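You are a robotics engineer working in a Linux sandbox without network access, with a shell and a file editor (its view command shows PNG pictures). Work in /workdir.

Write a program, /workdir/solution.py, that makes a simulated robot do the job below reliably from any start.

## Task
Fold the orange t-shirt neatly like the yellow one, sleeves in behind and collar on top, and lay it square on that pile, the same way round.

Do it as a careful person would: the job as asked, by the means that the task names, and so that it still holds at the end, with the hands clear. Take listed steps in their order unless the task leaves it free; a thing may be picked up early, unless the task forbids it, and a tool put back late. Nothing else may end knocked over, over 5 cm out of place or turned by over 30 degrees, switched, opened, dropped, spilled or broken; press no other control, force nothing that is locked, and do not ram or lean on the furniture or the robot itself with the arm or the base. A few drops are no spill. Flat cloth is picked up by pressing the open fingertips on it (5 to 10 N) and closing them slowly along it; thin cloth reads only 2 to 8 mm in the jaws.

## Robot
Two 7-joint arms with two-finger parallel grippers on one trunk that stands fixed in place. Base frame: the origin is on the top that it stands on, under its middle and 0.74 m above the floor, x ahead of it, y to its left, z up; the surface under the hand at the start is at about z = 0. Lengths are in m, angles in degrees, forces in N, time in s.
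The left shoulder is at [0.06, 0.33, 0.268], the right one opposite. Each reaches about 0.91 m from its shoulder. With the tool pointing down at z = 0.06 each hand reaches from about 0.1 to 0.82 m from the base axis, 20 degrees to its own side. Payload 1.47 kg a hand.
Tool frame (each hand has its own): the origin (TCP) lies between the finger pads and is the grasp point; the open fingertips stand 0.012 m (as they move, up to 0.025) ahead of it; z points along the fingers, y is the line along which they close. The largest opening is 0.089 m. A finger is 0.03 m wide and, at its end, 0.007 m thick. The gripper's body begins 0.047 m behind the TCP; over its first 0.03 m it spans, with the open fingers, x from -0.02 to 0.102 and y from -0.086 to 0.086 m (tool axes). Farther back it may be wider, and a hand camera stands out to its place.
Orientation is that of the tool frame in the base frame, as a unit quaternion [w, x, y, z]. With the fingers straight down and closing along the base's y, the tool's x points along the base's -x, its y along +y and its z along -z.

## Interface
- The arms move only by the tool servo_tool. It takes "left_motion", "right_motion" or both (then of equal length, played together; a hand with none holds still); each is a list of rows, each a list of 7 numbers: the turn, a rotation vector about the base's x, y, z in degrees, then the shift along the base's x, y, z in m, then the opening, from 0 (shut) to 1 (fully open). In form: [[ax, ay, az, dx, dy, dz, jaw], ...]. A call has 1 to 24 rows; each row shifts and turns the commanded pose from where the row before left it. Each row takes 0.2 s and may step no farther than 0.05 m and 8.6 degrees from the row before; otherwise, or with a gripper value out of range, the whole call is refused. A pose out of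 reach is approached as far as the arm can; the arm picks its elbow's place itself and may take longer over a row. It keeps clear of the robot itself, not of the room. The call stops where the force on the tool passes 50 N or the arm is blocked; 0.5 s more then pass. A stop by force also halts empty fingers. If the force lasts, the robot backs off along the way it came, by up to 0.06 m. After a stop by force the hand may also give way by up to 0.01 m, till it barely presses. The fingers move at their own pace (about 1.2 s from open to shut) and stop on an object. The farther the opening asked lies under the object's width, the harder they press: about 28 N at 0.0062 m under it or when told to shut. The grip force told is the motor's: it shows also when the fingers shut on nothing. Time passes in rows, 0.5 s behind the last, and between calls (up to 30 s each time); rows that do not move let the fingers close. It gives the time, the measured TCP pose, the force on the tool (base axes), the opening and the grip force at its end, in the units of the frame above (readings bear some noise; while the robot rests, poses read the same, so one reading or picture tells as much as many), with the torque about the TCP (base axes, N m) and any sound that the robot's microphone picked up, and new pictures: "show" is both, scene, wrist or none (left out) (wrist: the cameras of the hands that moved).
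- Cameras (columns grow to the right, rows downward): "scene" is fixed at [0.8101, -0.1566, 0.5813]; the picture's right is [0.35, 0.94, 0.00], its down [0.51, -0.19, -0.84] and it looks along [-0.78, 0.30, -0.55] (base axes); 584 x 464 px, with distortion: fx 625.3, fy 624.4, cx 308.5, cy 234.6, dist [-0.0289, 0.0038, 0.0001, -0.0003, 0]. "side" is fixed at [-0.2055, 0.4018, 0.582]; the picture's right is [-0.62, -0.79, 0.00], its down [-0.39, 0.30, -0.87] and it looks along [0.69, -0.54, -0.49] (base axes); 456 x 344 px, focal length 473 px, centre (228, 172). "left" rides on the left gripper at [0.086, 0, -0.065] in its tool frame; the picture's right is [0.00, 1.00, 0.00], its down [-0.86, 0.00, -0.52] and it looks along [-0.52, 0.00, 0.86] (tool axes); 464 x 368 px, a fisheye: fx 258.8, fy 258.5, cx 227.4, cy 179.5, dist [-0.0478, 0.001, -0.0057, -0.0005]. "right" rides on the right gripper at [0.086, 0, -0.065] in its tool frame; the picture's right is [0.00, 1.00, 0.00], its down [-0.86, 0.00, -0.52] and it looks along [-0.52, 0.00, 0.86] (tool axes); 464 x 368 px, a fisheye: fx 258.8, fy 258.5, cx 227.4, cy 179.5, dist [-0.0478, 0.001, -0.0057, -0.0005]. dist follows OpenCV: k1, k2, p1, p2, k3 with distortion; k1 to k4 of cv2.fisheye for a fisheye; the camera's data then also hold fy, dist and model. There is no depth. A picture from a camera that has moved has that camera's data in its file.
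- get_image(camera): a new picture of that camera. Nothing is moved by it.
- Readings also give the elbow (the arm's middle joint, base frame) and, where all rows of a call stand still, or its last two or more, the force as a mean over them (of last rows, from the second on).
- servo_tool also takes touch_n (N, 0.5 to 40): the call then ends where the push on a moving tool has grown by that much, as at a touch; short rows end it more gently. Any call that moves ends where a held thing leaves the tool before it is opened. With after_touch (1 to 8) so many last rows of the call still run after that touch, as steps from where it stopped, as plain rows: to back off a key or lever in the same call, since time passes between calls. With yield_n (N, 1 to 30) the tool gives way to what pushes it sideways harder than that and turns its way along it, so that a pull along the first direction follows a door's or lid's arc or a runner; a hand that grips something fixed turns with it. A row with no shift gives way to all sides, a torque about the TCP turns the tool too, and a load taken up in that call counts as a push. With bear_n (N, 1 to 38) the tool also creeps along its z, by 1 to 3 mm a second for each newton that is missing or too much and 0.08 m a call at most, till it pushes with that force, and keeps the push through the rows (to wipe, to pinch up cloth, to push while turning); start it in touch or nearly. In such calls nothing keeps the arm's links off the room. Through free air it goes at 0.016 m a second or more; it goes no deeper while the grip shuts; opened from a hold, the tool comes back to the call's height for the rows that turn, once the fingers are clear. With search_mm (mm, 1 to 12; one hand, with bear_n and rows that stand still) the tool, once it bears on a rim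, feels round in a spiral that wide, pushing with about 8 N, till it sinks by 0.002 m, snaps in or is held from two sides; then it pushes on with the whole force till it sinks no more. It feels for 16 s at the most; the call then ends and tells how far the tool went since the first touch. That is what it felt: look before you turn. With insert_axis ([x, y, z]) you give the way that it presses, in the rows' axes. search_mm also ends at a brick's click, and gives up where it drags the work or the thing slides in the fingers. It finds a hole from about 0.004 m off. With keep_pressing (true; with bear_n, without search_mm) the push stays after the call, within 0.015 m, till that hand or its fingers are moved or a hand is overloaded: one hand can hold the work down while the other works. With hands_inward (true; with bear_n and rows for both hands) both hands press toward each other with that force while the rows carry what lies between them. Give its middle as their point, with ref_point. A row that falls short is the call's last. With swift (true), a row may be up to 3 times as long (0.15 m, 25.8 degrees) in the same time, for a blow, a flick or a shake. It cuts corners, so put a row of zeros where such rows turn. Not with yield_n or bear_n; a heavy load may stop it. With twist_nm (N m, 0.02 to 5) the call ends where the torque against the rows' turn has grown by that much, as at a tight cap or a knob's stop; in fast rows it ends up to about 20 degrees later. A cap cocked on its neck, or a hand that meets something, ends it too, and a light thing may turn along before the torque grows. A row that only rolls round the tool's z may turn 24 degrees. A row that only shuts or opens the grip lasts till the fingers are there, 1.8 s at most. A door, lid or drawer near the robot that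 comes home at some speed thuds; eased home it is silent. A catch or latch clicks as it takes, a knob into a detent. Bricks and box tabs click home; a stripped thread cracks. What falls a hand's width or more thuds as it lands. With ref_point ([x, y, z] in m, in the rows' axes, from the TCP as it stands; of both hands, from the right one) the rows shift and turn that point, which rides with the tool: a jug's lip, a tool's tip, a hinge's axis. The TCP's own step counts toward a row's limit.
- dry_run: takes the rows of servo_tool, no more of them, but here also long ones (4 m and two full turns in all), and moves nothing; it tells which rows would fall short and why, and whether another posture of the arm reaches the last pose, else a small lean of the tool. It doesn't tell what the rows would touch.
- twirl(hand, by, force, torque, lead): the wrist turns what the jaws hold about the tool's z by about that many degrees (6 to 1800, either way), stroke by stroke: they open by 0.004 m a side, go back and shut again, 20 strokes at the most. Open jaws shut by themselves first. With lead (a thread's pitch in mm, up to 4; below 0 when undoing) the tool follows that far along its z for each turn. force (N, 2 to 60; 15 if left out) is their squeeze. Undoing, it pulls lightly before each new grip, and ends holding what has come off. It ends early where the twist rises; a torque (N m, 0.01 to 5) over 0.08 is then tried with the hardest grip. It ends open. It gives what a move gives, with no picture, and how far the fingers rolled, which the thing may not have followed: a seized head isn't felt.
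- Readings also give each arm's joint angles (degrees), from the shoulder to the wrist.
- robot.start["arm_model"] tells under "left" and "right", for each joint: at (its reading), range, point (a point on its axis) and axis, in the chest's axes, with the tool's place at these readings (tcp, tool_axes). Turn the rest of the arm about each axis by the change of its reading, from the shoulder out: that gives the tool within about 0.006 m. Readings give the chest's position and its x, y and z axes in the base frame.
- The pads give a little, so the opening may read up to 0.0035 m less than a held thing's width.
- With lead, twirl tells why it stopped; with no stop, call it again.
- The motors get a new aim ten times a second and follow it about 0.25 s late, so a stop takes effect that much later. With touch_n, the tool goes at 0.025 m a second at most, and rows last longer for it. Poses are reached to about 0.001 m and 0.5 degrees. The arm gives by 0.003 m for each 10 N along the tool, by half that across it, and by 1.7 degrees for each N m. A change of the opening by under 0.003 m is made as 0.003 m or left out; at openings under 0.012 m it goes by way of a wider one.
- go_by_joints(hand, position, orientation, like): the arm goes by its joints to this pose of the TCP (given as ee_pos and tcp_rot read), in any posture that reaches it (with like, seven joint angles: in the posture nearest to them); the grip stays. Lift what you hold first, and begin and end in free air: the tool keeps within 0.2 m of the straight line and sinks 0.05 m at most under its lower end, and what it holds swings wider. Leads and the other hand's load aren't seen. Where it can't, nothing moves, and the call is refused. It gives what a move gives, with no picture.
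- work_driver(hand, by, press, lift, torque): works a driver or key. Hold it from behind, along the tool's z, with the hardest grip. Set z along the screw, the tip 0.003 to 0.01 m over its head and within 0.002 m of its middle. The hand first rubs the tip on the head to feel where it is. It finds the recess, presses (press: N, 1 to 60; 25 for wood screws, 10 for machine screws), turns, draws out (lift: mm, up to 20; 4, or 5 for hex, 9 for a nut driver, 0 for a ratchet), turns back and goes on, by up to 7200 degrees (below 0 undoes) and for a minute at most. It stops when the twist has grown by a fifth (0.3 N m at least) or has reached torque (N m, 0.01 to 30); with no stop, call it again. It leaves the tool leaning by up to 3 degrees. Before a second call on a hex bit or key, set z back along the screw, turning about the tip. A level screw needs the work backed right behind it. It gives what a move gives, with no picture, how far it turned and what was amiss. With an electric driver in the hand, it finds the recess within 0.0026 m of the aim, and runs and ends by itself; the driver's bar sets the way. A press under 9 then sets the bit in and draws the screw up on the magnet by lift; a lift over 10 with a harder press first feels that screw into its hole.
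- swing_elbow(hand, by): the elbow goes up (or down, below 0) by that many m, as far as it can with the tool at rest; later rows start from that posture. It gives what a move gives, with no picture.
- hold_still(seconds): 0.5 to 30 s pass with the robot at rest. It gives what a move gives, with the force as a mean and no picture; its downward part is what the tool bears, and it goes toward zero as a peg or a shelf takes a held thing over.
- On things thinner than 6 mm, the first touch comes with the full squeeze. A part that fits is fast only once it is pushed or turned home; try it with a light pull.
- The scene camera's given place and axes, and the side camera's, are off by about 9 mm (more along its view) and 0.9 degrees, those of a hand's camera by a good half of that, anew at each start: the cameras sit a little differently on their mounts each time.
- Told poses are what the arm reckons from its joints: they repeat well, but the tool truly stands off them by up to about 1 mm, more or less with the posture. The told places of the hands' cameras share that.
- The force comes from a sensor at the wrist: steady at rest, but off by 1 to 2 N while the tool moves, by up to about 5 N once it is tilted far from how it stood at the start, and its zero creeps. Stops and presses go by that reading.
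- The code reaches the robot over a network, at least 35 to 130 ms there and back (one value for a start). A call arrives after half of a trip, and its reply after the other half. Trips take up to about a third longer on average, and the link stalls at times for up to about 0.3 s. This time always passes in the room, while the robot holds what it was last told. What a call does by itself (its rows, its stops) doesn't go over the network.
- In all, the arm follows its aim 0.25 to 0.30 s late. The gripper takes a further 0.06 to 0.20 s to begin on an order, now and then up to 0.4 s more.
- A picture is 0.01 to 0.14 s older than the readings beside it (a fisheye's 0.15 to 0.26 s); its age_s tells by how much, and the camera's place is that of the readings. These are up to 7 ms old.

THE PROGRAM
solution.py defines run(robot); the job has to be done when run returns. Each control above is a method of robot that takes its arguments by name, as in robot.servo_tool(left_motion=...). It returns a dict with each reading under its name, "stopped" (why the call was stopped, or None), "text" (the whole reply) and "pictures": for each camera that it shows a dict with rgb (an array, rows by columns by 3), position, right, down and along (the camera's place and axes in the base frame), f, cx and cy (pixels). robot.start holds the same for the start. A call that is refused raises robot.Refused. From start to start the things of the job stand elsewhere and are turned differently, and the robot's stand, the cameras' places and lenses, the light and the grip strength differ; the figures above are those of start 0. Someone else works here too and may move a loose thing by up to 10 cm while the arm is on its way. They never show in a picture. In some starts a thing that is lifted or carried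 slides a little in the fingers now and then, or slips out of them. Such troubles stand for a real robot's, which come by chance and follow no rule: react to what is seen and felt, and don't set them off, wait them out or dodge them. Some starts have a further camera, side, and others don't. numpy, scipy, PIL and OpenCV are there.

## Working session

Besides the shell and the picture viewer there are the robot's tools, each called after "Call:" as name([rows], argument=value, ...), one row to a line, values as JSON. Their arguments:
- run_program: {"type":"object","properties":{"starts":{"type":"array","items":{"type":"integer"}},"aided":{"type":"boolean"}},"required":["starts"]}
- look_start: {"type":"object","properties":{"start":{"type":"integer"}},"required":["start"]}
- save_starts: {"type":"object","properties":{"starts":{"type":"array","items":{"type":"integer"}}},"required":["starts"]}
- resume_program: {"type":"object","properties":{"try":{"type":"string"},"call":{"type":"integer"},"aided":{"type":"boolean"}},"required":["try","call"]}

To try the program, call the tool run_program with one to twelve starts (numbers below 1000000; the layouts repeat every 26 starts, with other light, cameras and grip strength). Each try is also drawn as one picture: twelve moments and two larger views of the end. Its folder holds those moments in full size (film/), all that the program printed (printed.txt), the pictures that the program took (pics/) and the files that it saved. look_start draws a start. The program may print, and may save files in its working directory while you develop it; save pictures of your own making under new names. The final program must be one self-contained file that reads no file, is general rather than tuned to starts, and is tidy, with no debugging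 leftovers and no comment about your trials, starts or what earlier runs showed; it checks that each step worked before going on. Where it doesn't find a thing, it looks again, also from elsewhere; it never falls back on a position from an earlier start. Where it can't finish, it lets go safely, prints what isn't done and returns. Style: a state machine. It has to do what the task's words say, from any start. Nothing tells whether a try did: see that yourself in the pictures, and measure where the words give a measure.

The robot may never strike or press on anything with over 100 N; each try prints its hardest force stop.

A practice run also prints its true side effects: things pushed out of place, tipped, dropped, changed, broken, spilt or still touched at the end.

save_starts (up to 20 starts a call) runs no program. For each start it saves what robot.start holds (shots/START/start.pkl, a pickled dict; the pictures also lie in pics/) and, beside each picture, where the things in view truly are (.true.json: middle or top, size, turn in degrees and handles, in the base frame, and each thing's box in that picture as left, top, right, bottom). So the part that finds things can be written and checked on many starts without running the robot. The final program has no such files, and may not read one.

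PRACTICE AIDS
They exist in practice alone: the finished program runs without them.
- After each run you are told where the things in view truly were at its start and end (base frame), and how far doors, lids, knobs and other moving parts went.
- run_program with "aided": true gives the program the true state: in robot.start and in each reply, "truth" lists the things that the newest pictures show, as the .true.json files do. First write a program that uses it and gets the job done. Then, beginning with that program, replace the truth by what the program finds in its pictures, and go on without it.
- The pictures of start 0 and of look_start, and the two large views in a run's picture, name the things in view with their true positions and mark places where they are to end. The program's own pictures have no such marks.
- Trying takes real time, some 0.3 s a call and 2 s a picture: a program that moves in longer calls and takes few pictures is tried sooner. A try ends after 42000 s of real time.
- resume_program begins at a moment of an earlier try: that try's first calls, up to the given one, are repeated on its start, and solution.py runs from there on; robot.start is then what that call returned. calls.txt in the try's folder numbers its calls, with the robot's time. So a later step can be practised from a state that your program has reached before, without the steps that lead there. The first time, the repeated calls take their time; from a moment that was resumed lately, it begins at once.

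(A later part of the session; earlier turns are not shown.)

```bash
cd /workdir && ls -la . src tools old | head -150 && wc -l src/*
```

```text
.:
total 164
drwxr-xr-x  10 agent agent   4096 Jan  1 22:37 .
drwxr-xr-x  22 root  root    4096 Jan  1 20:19 ..
drwxr-xr-x  10 agent agent   4096 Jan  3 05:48 old
drwxr-xr-x   2 agent agent   4096 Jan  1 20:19 pics
drwxr-xr-x 170 agent agent   4096 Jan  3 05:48 runs
drwxr-xr-x  29 agent agent   4096 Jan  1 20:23 shots
-rw-r--r--   1 agent agent 116986 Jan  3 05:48 solution.py
drwxr-xr-x   2 agent agent   4096 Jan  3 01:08 src
drwxr-xr-x   3 agent agent   4096 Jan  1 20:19 start0
drwxr-xr-x   2 agent agent   4096 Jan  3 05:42 tools
drwxr-xr-x   2 agent agent   4096 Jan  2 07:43 view

old:
total 88
drwxr-xr-x 10 agent agent 4096 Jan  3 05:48 .
drwxr-xr-x 10 agent agent 4096 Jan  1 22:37 ..
-rw-r--r--  1 agent agent 3724 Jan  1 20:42 base.py
-rw-r--r--  1 agent agent 1002 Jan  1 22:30 e2.py
-rw-r--r--  1 agent agent 5629 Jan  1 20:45 exp.py
-rw-r--r--  1 agent agent 7300 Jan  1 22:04 explib.py
drwxr-xr-x  2 agent agent 4096 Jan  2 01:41 src_017
drwxr-xr-x  2 agent agent 4096 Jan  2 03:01 src_019
drwxr-xr-x  2 agent agent 4096 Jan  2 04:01 src_020
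drwxr-xr-x  2 agent agent 4096 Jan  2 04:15 src_021
drwxr-xr-x  2 agent agent 4096 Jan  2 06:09 src_024
drwxr-xr-x  2 agent agent 4096 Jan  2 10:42 src_025
drwxr-xr-x  2 agent agent 4096 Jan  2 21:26 src_026
drwxr-xr-x  2 agent agent 4096 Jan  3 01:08 src_029
-rw-r--r--  1 agent agent 1059 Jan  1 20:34 view.py
-rw-r--r--  1 agent agent 5508 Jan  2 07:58 x25.py
-rw-r--r--  1 agent agent 2271 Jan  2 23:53 x27.py
-rw-r--r--  1 agent agent   42 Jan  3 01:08 x29.py
-rw-r--r--  1 agent agent  519 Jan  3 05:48 x30.py

src:
total 140
drwxr-xr-x  2 agent agent  4096 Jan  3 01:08 .
drwxr-xr-x 10 agent agent  4096 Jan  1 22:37 ..
-rw-r--r--  1 agent agent  3066 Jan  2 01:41 0_dev.py
-rw-r--r--  1 agent agent  2916 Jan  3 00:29 1_geometry.py
-rw-r--r--  1 agent agent 14863 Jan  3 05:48 2_model.py
-rw-r--r--  1 agent agent 11612 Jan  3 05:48 3_arms.py
-rw-r--r--  1 agent agent 10508 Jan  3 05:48 4_sight.py
-rw-r--r--  1 agent agent 11585 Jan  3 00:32 5_shirt.py
-rw-r--r--  1 agent agent 21712 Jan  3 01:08 6_plan.py
-rw-r--r--  1 agent agent  4728 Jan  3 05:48 7_eyes.py
-rw-r--r--  1 agent agent 13304 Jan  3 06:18 8_hands.py
-rw-r--r--  1 agent agent 21718 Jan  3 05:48 9_job.py

tools:
total 212
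drwxr-xr-x  2 agent agent   4096 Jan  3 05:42 .
drwxr-xr-x 10 agent agent   4096 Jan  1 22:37 ..
-rw-r--r--  1 agent agent   1302 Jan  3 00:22 allrooms.py
-rw-r--r--  1 agent agent    629 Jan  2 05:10 bands.py
-rwxr-xr-x  1 agent agent    623 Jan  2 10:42 brief.sh
-rw-r--r--  1 agent agent    485 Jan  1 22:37 build.py
-rw-r--r--  1 agent agent   1196 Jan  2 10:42 counts.py
-rw-r--r--  1 agent agent    989 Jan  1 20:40 crop.py
-rwxr-xr-x  1 agent agent    326 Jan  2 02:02 digest.sh
-rw-r--r--  1 agent agent    341 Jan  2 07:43 ed.py
-rw-r--r--  1 agent agent   1856 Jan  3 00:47 edges.py
-rw-r--r--  1 agent agent   3090 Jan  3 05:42 hangs.py
-rw-r--r--  1 agent agent   1268 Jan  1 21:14 layouts.py
-rw-r--r--  1 agent agent 114114 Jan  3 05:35 lib.py
-rw-r--r--  1 agent agent   1042 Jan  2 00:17 looks.py
-rw-r--r--  1 agent agent   7719 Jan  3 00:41 mock.py
-rwxr-xr-x  1 agent agent    188 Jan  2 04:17 mocks.sh
-rw-r--r--  1 agent agent    267 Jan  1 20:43 pics.py
-rw-r--r--  1 agent agent   1940 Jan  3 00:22 replan.py
-rw-r--r--  1 agent agent    960 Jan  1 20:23 sheet.py
-rwxr-xr-x  1 agent agent    597 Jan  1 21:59 show.sh
-rw-r--r--  1 agent agent   1013 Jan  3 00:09 terms.py
-rw-r--r--  1 agent agent   1673 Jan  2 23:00 why.py
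-rw-r--r--  1 agent agent   1777 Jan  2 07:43 world.py
-rw-r--r--  1 agent agent   1722 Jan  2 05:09 zoom.py
    64 src/0_dev.py
    90 src/1_geometry.py
   277 src/2_model.py
   219 src/3_arms.py
   194 src/4_sight.py
   212 src/5_shirt.py
   373 src/6_plan.py
    97 src/7_eyes.py
   241 src/8_hands.py
   371 src/9_job.py
  2138 total
```

```bash
cd /workdir && cat src/0_dev.py src/1_geometry.py src/2_model.py
```

```text
def log(*a):
    with open("log.txt", "a") as f, np.printoptions(precision=3, suppress=True, linewidth=250):
        print(*[round(float(x), 3) if isinstance(x, (float, np.floating)) else x for x in a], file=f)


def log_move(arms, hands, aim, options):
    r = arms.reading
    log("  mv t=%.0f" % r["time_s"], r["stopped"] or "", *options, *[
        "| %s %s f%s w%.1f e%s j%s%s" % (HANDS[h][0], np.r_[arms.poses[h, :3] * 1000, arms.poses[h, 3:]].round().astype(int).tolist(),
                               np.round(r[HANDS[h] + "_contact_force"]).astype(int).tolist(), arms.widths[h] * 1000,
                               (arms.elbows[h] * 100).round().astype(int).tolist(), np.round(r[HANDS[h] + "_joint angles"]).astype(int).tolist(),
                               " SHORT %.0f" % (1000 * norm(aim[h, :3] - arms.poses[h, :3])) if norm(aim[h, :3] - arms.poses[h, :3]) > 0.01 else "")
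        for h in hands])


def rgb_above(view, grid, z):
    c, r = view.pixels(np.dstack([grid.xy, np.full(grid.xy.shape[:2], z)]))
    return cv2.remap(np.ascontiguousarray(view.picture["rgb"][..., ::-1]), c.astype(np.float32), r.astype(np.float32), cv2.INTER_CUBIC)


def room_image(room):
    im = np.full((*room.tall.shape, 3), 225, np.uint8)
    im[room.floor < 0] = 170
    im[room.tall < 0] = (110, 60, 60)
    im[room.low < 0] = (200, 255, 255)
    im[room.pile] = (0, 220, 220)
    im[room.shirt] = (0, 120, 255)
    return im


def stash(name, shape, **more):
    import pickle
    pickle.dump(dict(picture=shape.view.picture, axes=shape.view.axes, z=shape.z, low=shape.grid.low, mask=np.packbits(shape.mask), size=shape.mask.shape, **more), open("s%02d_%s.pkl" % (keep.__defaults__[0][0], name), "wb"))


def keep(name, im, n=[0]):
    n[0] += 1
    cv2.imwrite("k%02d_%s.png" % (n[0], name), im)
    log("  pic", n[0], name)


def shape_image(shape, fit=None, marks=(), box=None):
    g = shape.grid
    im = rgb_above(shape.view, g, shape.z)
    P = lambda p: (int(round((p[1] - g.low[1]) / g.cell)), int(round((p[0] - g.low[0]) / g.cell)))
    for p in shape.rim[::5]:
        im[P(p)[::-1]] = (255, 255, 255)
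    if fit is not None:
        for p, m in zip(on_table(fit.frame, *(PATTERN.points * fit.scale).T), shape.matches(fit.frame, 0.012, fit.scale)[0]):
            cv2.circle(im, P(p), 1, (0, 255, 0) if m > 0.5 else (255, 0, 0), -1)
    if box is not None:
        c = on_table(box.frame, np.array([1, 1, -1, -1]) * box.width / 2, np.array([0, 1, 1, 0]) * box.length)
        for p in c:
            cv2.drawMarker(im, P(p), (255, 0, 0), cv2.MARKER_CROSS, 7)
        cv2.circle(im, P(on_table(box.frame, 0, box.length + 0.02)), 2, (0, 0, 255), -1)
    for p in marks:
        cv2.circle(im, P(p), 3, (255, 0, 255), 1)
    c = P(shape.middle); r = 150
    im = cv2.copyMakeBorder(im, r, r, r, r, 0)[c[1]:c[1] + 2 * r, c[0]:c[0] + 2 * r].copy()
    if fit is not None:
        cv2.putText(im, "%.2f c%.2f s%.0f,%.0f" % (fit.score, fit.cover, fit.sleeves[0] * 1e4, fit.sleeves[1] * 1e4), (3, im.shape[0] - 6), 0, 0.7, (255, 255, 255), 2)
    return im
"""Spread the crumpled orange t-shirt, fold it like the yellow one and lay it on that pile.

A pose of a hand is [x, y, z, yaw, tilt_x, tilt_y]: the fingers point down, turned by yaw (at 0 the
camera is toward -x), and then swing toward the tilt vector by its length. A frame on the table is
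[x, y, direction]; places in it are given across (to the left) and along. Metres and degrees.
"""
import itertools

import cv2
import numpy as np
from scipy import interpolate, ndimage, optimize
from scipy.spatial.transform import Rotation


class Setback(Exception):
    """A step did not work; the job goes on from a fresh look."""


class OutOfReach(Setback):
    """The arms cannot make a move; nothing has been touched."""


# ------------------------------------------------------------------------------------ geometry

def norm(v):
    return np.linalg.norm(v, axis=-1)


def unit(v):
    return v / (norm(v)[..., None] + 1e-12)


def heading(angle):
    return np.stack([np.cos(np.radians(angle)), np.sin(np.radians(angle))], -1)


def bearing(v):
    return np.degrees(np.arctan2(v[..., 1], v[..., 0]))


def wrap(angle, middle=0.0):
    return (angle - middle + 180) % 360 - 180 + middle


def between(a, b, count):
    return np.linspace(np.asarray(a, float), np.asarray(b, float), count)


def portions(rows, most):
    return np.array_split(rows, len(rows) // most + 1)


def raised(pose, by):
    return pose + np.eye(pose.shape[-1])[2] * by


def on_table(frame, across, along):
    frame = np.asarray(frame, float)
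    return (frame[..., :2] + np.asarray(across)[..., None] * heading(frame[..., 2] + 90)
            + np.asarray(along)[..., None] * heading(frame[..., 2]))


def in_frame(frame, xy):
    frame = np.asarray(frame, float)
    offset = xy - frame[..., :2]
    return (offset * heading(frame[..., 2] + 90)).sum(-1), (offset * heading(frame[..., 2])).sum(-1)


class Grid:
    """A raster over a part of the table, x down its rows and y along its columns."""

    def __init__(self, low, high, cell):
        self.low, self.cell = np.asarray(low, float), cell
        self.xy = np.stack(np.meshgrid(*(np.arange(a, b, cell) for a, b in zip(low, high)), indexing="ij"), -1)

    def read(self, field, xy):
        index = np.moveaxis((np.asarray(xy) - self.low) / self.cell, -1, 0)
        return ndimage.map_coordinates(field, index.reshape(2, -1), order=1, mode="nearest").reshape(index.shape[1:])

    def distance(self, mask):
        """Distance to the mask, below zero inside it."""
        outside, inside = (cv2.distanceTransform(m.astype(np.uint8), cv2.DIST_L2, cv2.DIST_MASK_PRECISE)
                           for m in (~mask, mask))
        return np.clip(np.where(mask, 0.5 - inside, outside - 0.5) * self.cell, -1, 1)

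    def grown(self, mask, by):
        return self.distance(mask) < by

    def opened(self, mask, by):
        return self.grown(self.grown(mask, -by), by) & mask


# ----------------------------------------------------------------------------- model of the arms

HANDS = ("left", "right")
SHOULDERS = np.array([[0.06, 0.33, 0.268], [0.06, -0.33, 0.268]])
UPPER_ARM, FOREARM, HAND_LENGTH, WRIST_OFFSET = 0.298, 0.351, 0.247, 0.076
LEAST_REACH, EASY_REACH = 0.13, 0.615  # from the shoulder to the wrist
LEAST_RADIUS = (0.1, 0.135)  # from the column under the shoulder to the fingers, if they lean at it or past it
WRIST_RANGE = ((-5.0, 343.0), (17.0, 365.0))  # of the yaw, counted from the hand's bearing at its shoulder
MOST_TWIST = 30.0
MOST_PITCH = 33.0
MOST_TILT = 82.0  # beyond this the arm swings its elbow down
HAND_BALLS = np.array([  # x, y, z in the tool frame, and radius
    [0, 0, 0.002, 0.023], [0, 0.03, -0.05, 0.03], [0, -0.03, -0.05, 0.03],
    [0, 0.02, -0.11, 0.04], [0, -0.02, -0.11, 0.04], [-0.042, 0, -0.11, 0.028],
    [0.088, 0, -0.068, 0.025], [0.055, 0, -0.11, 0.02], [0, 0, -0.17, 0.045], [0, 0, -0.24, 0.052]])
ARM_RADII = np.array([0.08, 0.075, 0.085, 0.09, 0.075])  # wrist, forearm twice, elbow, upper arm
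RADII = np.r_[HAND_BALLS[:, 3], ARM_RADII]
BARE_RADII = np.r_[HAND_BALLS[:, 3], ARM_RADII - (0.018, 0.012, 0.01, 0, 0)]  # without what the arms keep between them
STRAY_RADII = BARE_RADII + np.r_[np.zeros(len(HAND_BALLS)), 0, 0.01, 0.025, 0.03, 0]  # the arm places its elbow itself
POST = ((0, 0, 0.03, 0.03, 0.06), (-0.01, 0, 0.1, 0.7, 0.035))  # upright rods: x, y, lowest and highest z, radius
COLUMNS = [((x, y, 0.04, 0.2, 0.055), (x, y, 0.28, 0.28, 0.085)) for x, y, _ in SHOULDERS]
# Evenly scattered changes of a pose: a twist, a lean away from the shoulder and a lean sideways.
LEANS = ((np.outer(np.arange(96), (0.8192, 0.671, 0.5497)) + (0.5, 0.25, 0.5)) % 1 - (0.5, 0.25, 0.5)) * (80, 64, 76)
BLOCKED = 100.0


def tool_axes(poses):
    """The tool's x, y and z for rows of poses."""
    lean, toward = np.radians(norm(poses[:, 4:]))[:, None], unit(poses[:, 4:])
    level = np.stack([-heading(poses[:, 3]), heading(poses[:, 3] + 90)], 1)
    share = (level * toward[:, None]).sum(-1)
    swung = np.dstack([level + (share * (np.cos(lean) - 1))[..., None] * toward[:, None], share * np.sin(lean)])
    return np.concatenate([swung, np.c_[toward * np.sin(lean), -np.cos(lean)][:, None]], 1)


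def attitude(poses):
    return Rotation.from_matrix(tool_axes(np.atleast_2d(poses)).transpose(0, 2, 1))


def wrist_yaw(hand, xy, yaw):
    """The same yaw, counted so that it lies in the range of the wrist."""
    return wrap(yaw, bearing(xy - SHOULDERS[hand, :2]) + np.mean(WRIST_RANGE[hand]))


def stance(hand, xy, z, yaw, tilt=0.0, level=0.0):
    """Poses at these places, leant and twisted no more than the arm needs to get there.

    At level 1 the hand leans only about its closing line, so that both fingertips meet the table.
    """
    xy = np.atleast_2d(xy)
    out = xy - SHOULDERS[hand, :2]
    radius, radial, rise = norm(out), unit(out), z - SHOULDERS[hand, 2]
    lever, skew = np.hypot(HAND_LENGTH, WRIST_OFFSET), np.arctan2(WRIST_OFFSET, HAND_LENGTH)
    span = np.hypot(radius, rise)
    stretch = (span ** 2 + lever ** 2 - EASY_REACH ** 2) / (2 * span * lever)
    least = np.degrees(np.arctan2(rise, radius) + np.arcsin(np.clip(stretch, -1, 1)) - skew)
    most = np.degrees(np.arcsin(np.clip((radius - 0.17) / lever, -1, 1)) - skew)
    tilt = tilt + np.zeros_like(xy)
    given = (tilt * radial).sum(-1)
    more = np.maximum(np.minimum(given, most), least) - given

    low, high = WRIST_RANGE[hand]
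    turn = yaw - bearing(out)
    askew = wrap(2 * turn) / 2
    free = np.degrees(np.arccos(np.clip(abs(np.maximum(np.minimum(0, most), least)) / MOST_PITCH, 0, 1)))
    wanted = np.clip(turn - level * (askew - np.clip(askew, -free, free)), low + 12, high - 12)
    yaw = yaw + np.clip(wanted - turn, -MOST_TWIST, MOST_TWIST)

    ahead = heading(yaw)
    share = (ahead * radial).sum(-1)
    pitch = np.clip((tilt * ahead).sum(-1) + more * share / np.maximum(share ** 2, 0.2), -MOST_PITCH, MOST_PITCH)
    level = np.reshape(level, (-1, 1))
    tilt = (1 - level) * (tilt + more[:, None] * radial) + level * pitch[:, None] * ahead
    return np.c_[xy, z + np.zeros(len(xy)), yaw, tilt]


def pair_stance(pairs, turns, level=0.0, tilt=0.0):
    """Poses of both hands for rows of [x, y, z, bearing from the right hand to the left, half their distance].

    The jaws close across the line between the hands; turns gives each hand's yaw from it in half turns.
    """
    pairs = np.atleast_2d(pairs)
    line = heading(pairs[:, 3])
    apart = np.interp(pairs[:, 4:], (0.075, 0.14), (11, 0))
    dodge = np.interp(pairs[:, 4:], (0.058, 0.09), (13, 0))
    faces_camera = (turns[1] == 1, turns[0] == 0)
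    return np.stack([stance(hand, pairs[:, :2] + side * pairs[:, 4:] * line, pairs[:, 2], pairs[:, 3] + 180 * turns[hand],
                            tilt - side * (apart + dodge * faces_camera[hand]) * line, level)
                     for hand, side in enumerate((1, -1))], 1)


def twists(poses):
    """How far the jaws are twisted from closing across the line between the hands."""
    return wrap(2 * (poses[..., 3] - bearing(poses[:, :1, :2] - poses[:, 1:, :2]))) / 2


def distortion(poses):
    return ((twists(poses) / 30) ** 2).sum(-1)


def pair_at(left, right, z):
    return np.stack([*np.moveaxis((left + right) / 2, -1, 0), np.full(left.shape[:-1], z),
                     wrap(bearing(left - right), 90), norm(left - right) / 2], -1)


def arm_balls(hand, poses):
    """Middles of the balls that cover the hand and the arm, and the distance from shoulder to wrist."""
    axes = tool_axes(poses)
    shoulder, along = SHOULDERS[hand], axes[:, 2]
    flange = poses[:, :3] - HAND_LENGTH * along
    back = unit((shoulder - poses[:, :3]) * [1, 1, 0])
    wrist = flange + WRIST_OFFSET * unit(back - along * (back * along).sum(-1, keepdims=True))
    span, way = norm(wrist - shoulder), unit(wrist - shoulder)
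    foot = np.clip((span ** 2 + UPPER_ARM ** 2 - FOREARM ** 2) / (2 * span), -UPPER_ARM, UPPER_ARM)
    elbow = (shoulder + foot[:, None] * way
             + np.sqrt(UPPER_ARM ** 2 - foot ** 2)[:, None] * unit([0, 0, 1] - way * way[:, 2:]))
    arm = np.stack([wrist, (2 * wrist + elbow) / 3, (wrist + 2 * elbow) / 3, elbow, (elbow + shoulder) / 2], 1)
    grip = poses[:, None, :3] + HAND_BALLS[:, :3] @ axes
    return np.concatenate([grip, arm], 1).astype(np.float32), span


def ball_gaps(balls, others):
    squares = (balls ** 2).sum(-1)[..., :, None] + (others ** 2).sum(-1)[..., None, :] - 2 * balls @ np.swapaxes(others, -1, -2)
    return np.sqrt(np.maximum(squares, 0)) - (RADII[:, None] + RADII).astype(np.float32)


def rod_gap(balls, rods):
    """The least gap between rods and the first so many balls of an arm."""
    xs, ys, zs = np.moveaxis(balls, -1, 0)
    gaps = np.min([np.sqrt((xs - x) ** 2 + (ys - y) ** 2 + (zs - np.clip(zs, low, high)) ** 2) - radius
                   for x, y, low, high, radius in np.array(rods, np.float32)], 0)
    return (gaps - RADII[:balls.shape[-2]]).min(-1)


def tightness(gap, ample, weight=1.0):
    """0 with ample room, the weight where the room ends, BLOCKED and more beyond that."""
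    return weight * np.clip(1 - gap / ample, 0, 3) ** 2 + BLOCKED * (gap < 0) * (1 - np.maximum(gap / ample, -2))


def arm_strain(room, hand, poses):
    """How awkward these poses are for one arm, and its balls."""
    balls, span = arm_balls(hand, poses)
    low, high = WRIST_RANGE[hand]
    out = poses[:, :2] - SHOULDERS[hand, :2]
    turn, tilt = poses[:, 3] - bearing(out), norm(poses[:, 4:])
    least_radius = np.interp(abs((poses[:, 4:] * heading(bearing(out) + 90)).sum(-1)), (0, 15), LEAST_RADIUS)
    strain = (tightness(UPPER_ARM + FOREARM - 0.008 - span, 0.03) + tightness(span - LEAST_REACH, 0.05, 3)
              + tightness(norm(out) - least_radius, 0.05, 3) + tightness(np.minimum(turn - low, high - turn), 30, 3)
              + tightness(rod_gap(balls, POST + COLUMNS[1 - hand]) - 0.005, 0.06, 2)
              + tightness(rod_gap(balls[:, :len(HAND_BALLS)], COLUMNS[hand]) - 0.005, 0.04)
              + tightness(room.tall_gap(balls, STRAY_RADII), 0.05, 2) + tightness(room.low_gap(balls, BARE_RADII), 0.01)
              + tightness(MOST_TILT - tilt, 20) + (tilt / np.interp(poses[:, 2], (0.04, 0.3), (30, 60))) ** 2)
    return strain, balls


def crowding(balls, others):
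    """How awkward it is that the arms with these balls are so near to each other."""
    gaps, above_wrist = ball_gaps(balls, others), len(HAND_BALLS) + 1
    elbow_room = np.minimum(gaps[..., above_wrist:, :].min((-1, -2)), gaps[..., above_wrist:].min((-1, -2)))
    return tightness(gaps.min((-1, -2)), 0.04) + tightness(elbow_room - 0.015, 0.13, 10)


def strain(room, poses):
    """How awkward these poses (rows by hands by 6) are for both arms together."""
    (left, left_balls), (right, right_balls) = (arm_strain(room, hand, poses[:, hand]) for hand in (0, 1))
    return left + right + crowding(left_balls, right_balls)


def leeway(room, poses):
    """The least gaps in these poses: from the arms to what stands about, and from each hand to the other arm."""
    arms, count = [arm_balls(hand, poses[:, hand])[0] for hand in (0, 1)], len(HAND_BALLS)
    about = [np.minimum(room.tall_gap(balls, BARE_RADII), rod_gap(balls[:, :count], POST + COLUMNS[0] + COLUMNS[1]))
             for balls in arms]
    gaps = ball_gaps(*arms)
    return np.minimum(*about), np.minimum(gaps[:, :count].min((1, 2)), gaps[..., :count].min((1, 2)))


def burden(room, poses, care=0.0):
    """The strain of poses of any shape. Care is the weight given to keeping the cloth between the hands straight."""
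    parts = portions(poses.reshape(-1, 2, 6), 2000)
    return np.concatenate([strain(room, part) + care * distortion(part) for part in parts]).reshape(poses.shape[:-2])


def leant(poses, changes, level):
    """Poses twisted and leant further, but kept level as far as asked."""
    poses = np.concatenate([poses[..., :3] + 0 * changes, poses[..., 3:] + changes], -1)
    ahead = heading(poses[..., 3])
    pitch = np.clip((poses[..., 4:] * ahead).sum(-1, keepdims=True), -MOST_PITCH, MOST_PITCH)
    poses[..., 4:] += level * (pitch * ahead - poses[..., 4:])
    return poses


def leanings(room, hand, poses, level):
    """The strain and the balls of one arm in each of these poses, changed by each of the LEANS."""
    outward = np.c_[np.zeros((len(poses), 2)), bearing(poses[:, :2] - SHOULDERS[hand, :2])][:, None]
    changes = np.dstack([np.tile(LEANS[:, 0], (len(poses), 1)), on_table(outward, LEANS[:, 2], LEANS[:, 1])])
    costs, balls = arm_strain(room, hand, leant(poses[:, None], changes, level).reshape(-1, 6))
    return costs.reshape(-1, len(LEANS)), balls.reshape(-1, len(LEANS), *balls.shape[1:])


def relieved(room, poses, level, care):
    """The burdens of poses after each hand in turn has taken the best of the LEANS."""
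    result, rows, own, balls = np.full(len(poses), 9 * BLOCKED), np.arange(len(poses)), [], []
    for hand in (0, 1):
        costs, middles = leanings(room, hand, poses[rows, hand], level)
        costs = costs + care * ((twists(poses[rows])[:, hand, None] + LEANS[:, 0]) / 30) ** 2
        free = costs.min(1) < BLOCKED
        own = [part[free] for part in (*own, np.where(costs < BLOCKED, costs, 9 * BLOCKED))]
        rows, balls = rows[free], [part[free] for part in (*balls, middles)]
        if not len(rows):
            return result
    each, best = np.arange(len(rows)), own[1].argmin(1)
    for hand in (0, 1, 0):
        costs = own[hand] + own[1 - hand][each, best, None] + crowding(balls[hand], balls[1 - hand][each, best, None])
        best = costs.argmin(1)
    result[rows] = costs.min(1)
    return result


def eased(room, legs, count, hands=(0, 1), level=0.0, fixed=0, care=0.0, rounds=14, samples=160):
    """Twist and lean the hands along each leg so that the arms have more room; give the legs and their worst burdens.

    The change passes through count evenly spaced knots, of which the first fixed ones stay as they are.
    """
    rows = np.arange(legs.shape[1])
    blend = np.maximum(1 - abs(np.linspace(0, count - 1, len(rows))[:, None] - np.arange(count)), 0)[:, fixed:]
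    level = np.broadcast_to(level, len(rows))
    free = np.isin((0, 1), hands)[:, None]

    def varied(changes, rows):
        changes = np.einsum("nk,lskhc->lsnhc", blend[rows], changes)
        return leant(legs[:, None, rows], changes * free, level[rows, None, None] * free)

    def costs(changes):
        burdens = burden(room, varied(changes, np.unique(np.linspace(0, rows[-1], 3 * count - 2).round().astype(int))), care)
        return burdens.max(-1) + burdens.mean(-1) + ((changes * free / [30, 60, 60]) ** 2).sum((3, 4)).mean(-1)

    random = np.random.default_rng(0)
    best = middle = np.zeros((len(legs), 1, count - fixed, 2, 3))
    spread = np.full_like(best, 18.0)
    for _ in range(rounds if costs(best).max() > 2 else 0):
        noise = random.standard_normal((samples, *best.shape[2:]))
        tries = np.concatenate([best, np.clip(middle + spread * noise, -45, 45)], 1)
        elite = np.take_along_axis(tries, np.argsort(costs(tries))[:, :samples // 10 + 2, None, None, None], 1)
        best, middle = elite[:, :1], elite.mean(1, keepdims=True)
        spread = 0.6 * elite.std(1, keepdims=True) + 0.4 * spread
    result = varied(best, rows)[:, 0]
    return result, burden(room, result, care).max(-1)


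def eased_path(room, legs, levels, hands=(0, 1), start=None, care=0.0):
    """Ease legs one after another, each beginning as the one before ends; give them and the worst strain."""
    path, worst = [], 0.0
    for leg, level in zip(legs, levels):
        if start is not None:
            leg = leg.copy()
            leg[..., 3:] += np.linspace(1, 0, len(leg))[:, None, None] * (start - leg[0])[:, 3:]
        (leg,), (most,) = eased(room, leg[None], *((2, hands, level, 0) if start is None else (3, hands, level, 1)), care)
        path.append(leg)
        worst, start = max(worst, most), leg[-1]
        if worst >= BLOCKED:
            break
    return path, worst


def variations(room, path, levels, hands, random, care=0.0):
    """Paths in which the hands lean a little otherwise than in this one, as far as the model leaves room."""
    poses, ends = np.concatenate(path), np.cumsum([len(leg) for leg in path])[:-1]
    level = np.concatenate([np.broadcast_to(level, len(leg)) for leg, level in zip(path, levels)])
    free = np.isin((0, 1), hands)[:, None]
    for _ in range(300):
        changes = random.normal(0, (4, 11, 11), (2, 2, 3)) * (random.uniform(size=(2, 2, 1)) < 0.6)
        varied = leant(poses, between(*changes, len(poses)) * free, level[:, None, None] * free)
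        if burden(room, varied, care).max() < BLOCKED:
            yield np.split(varied, ends)
```

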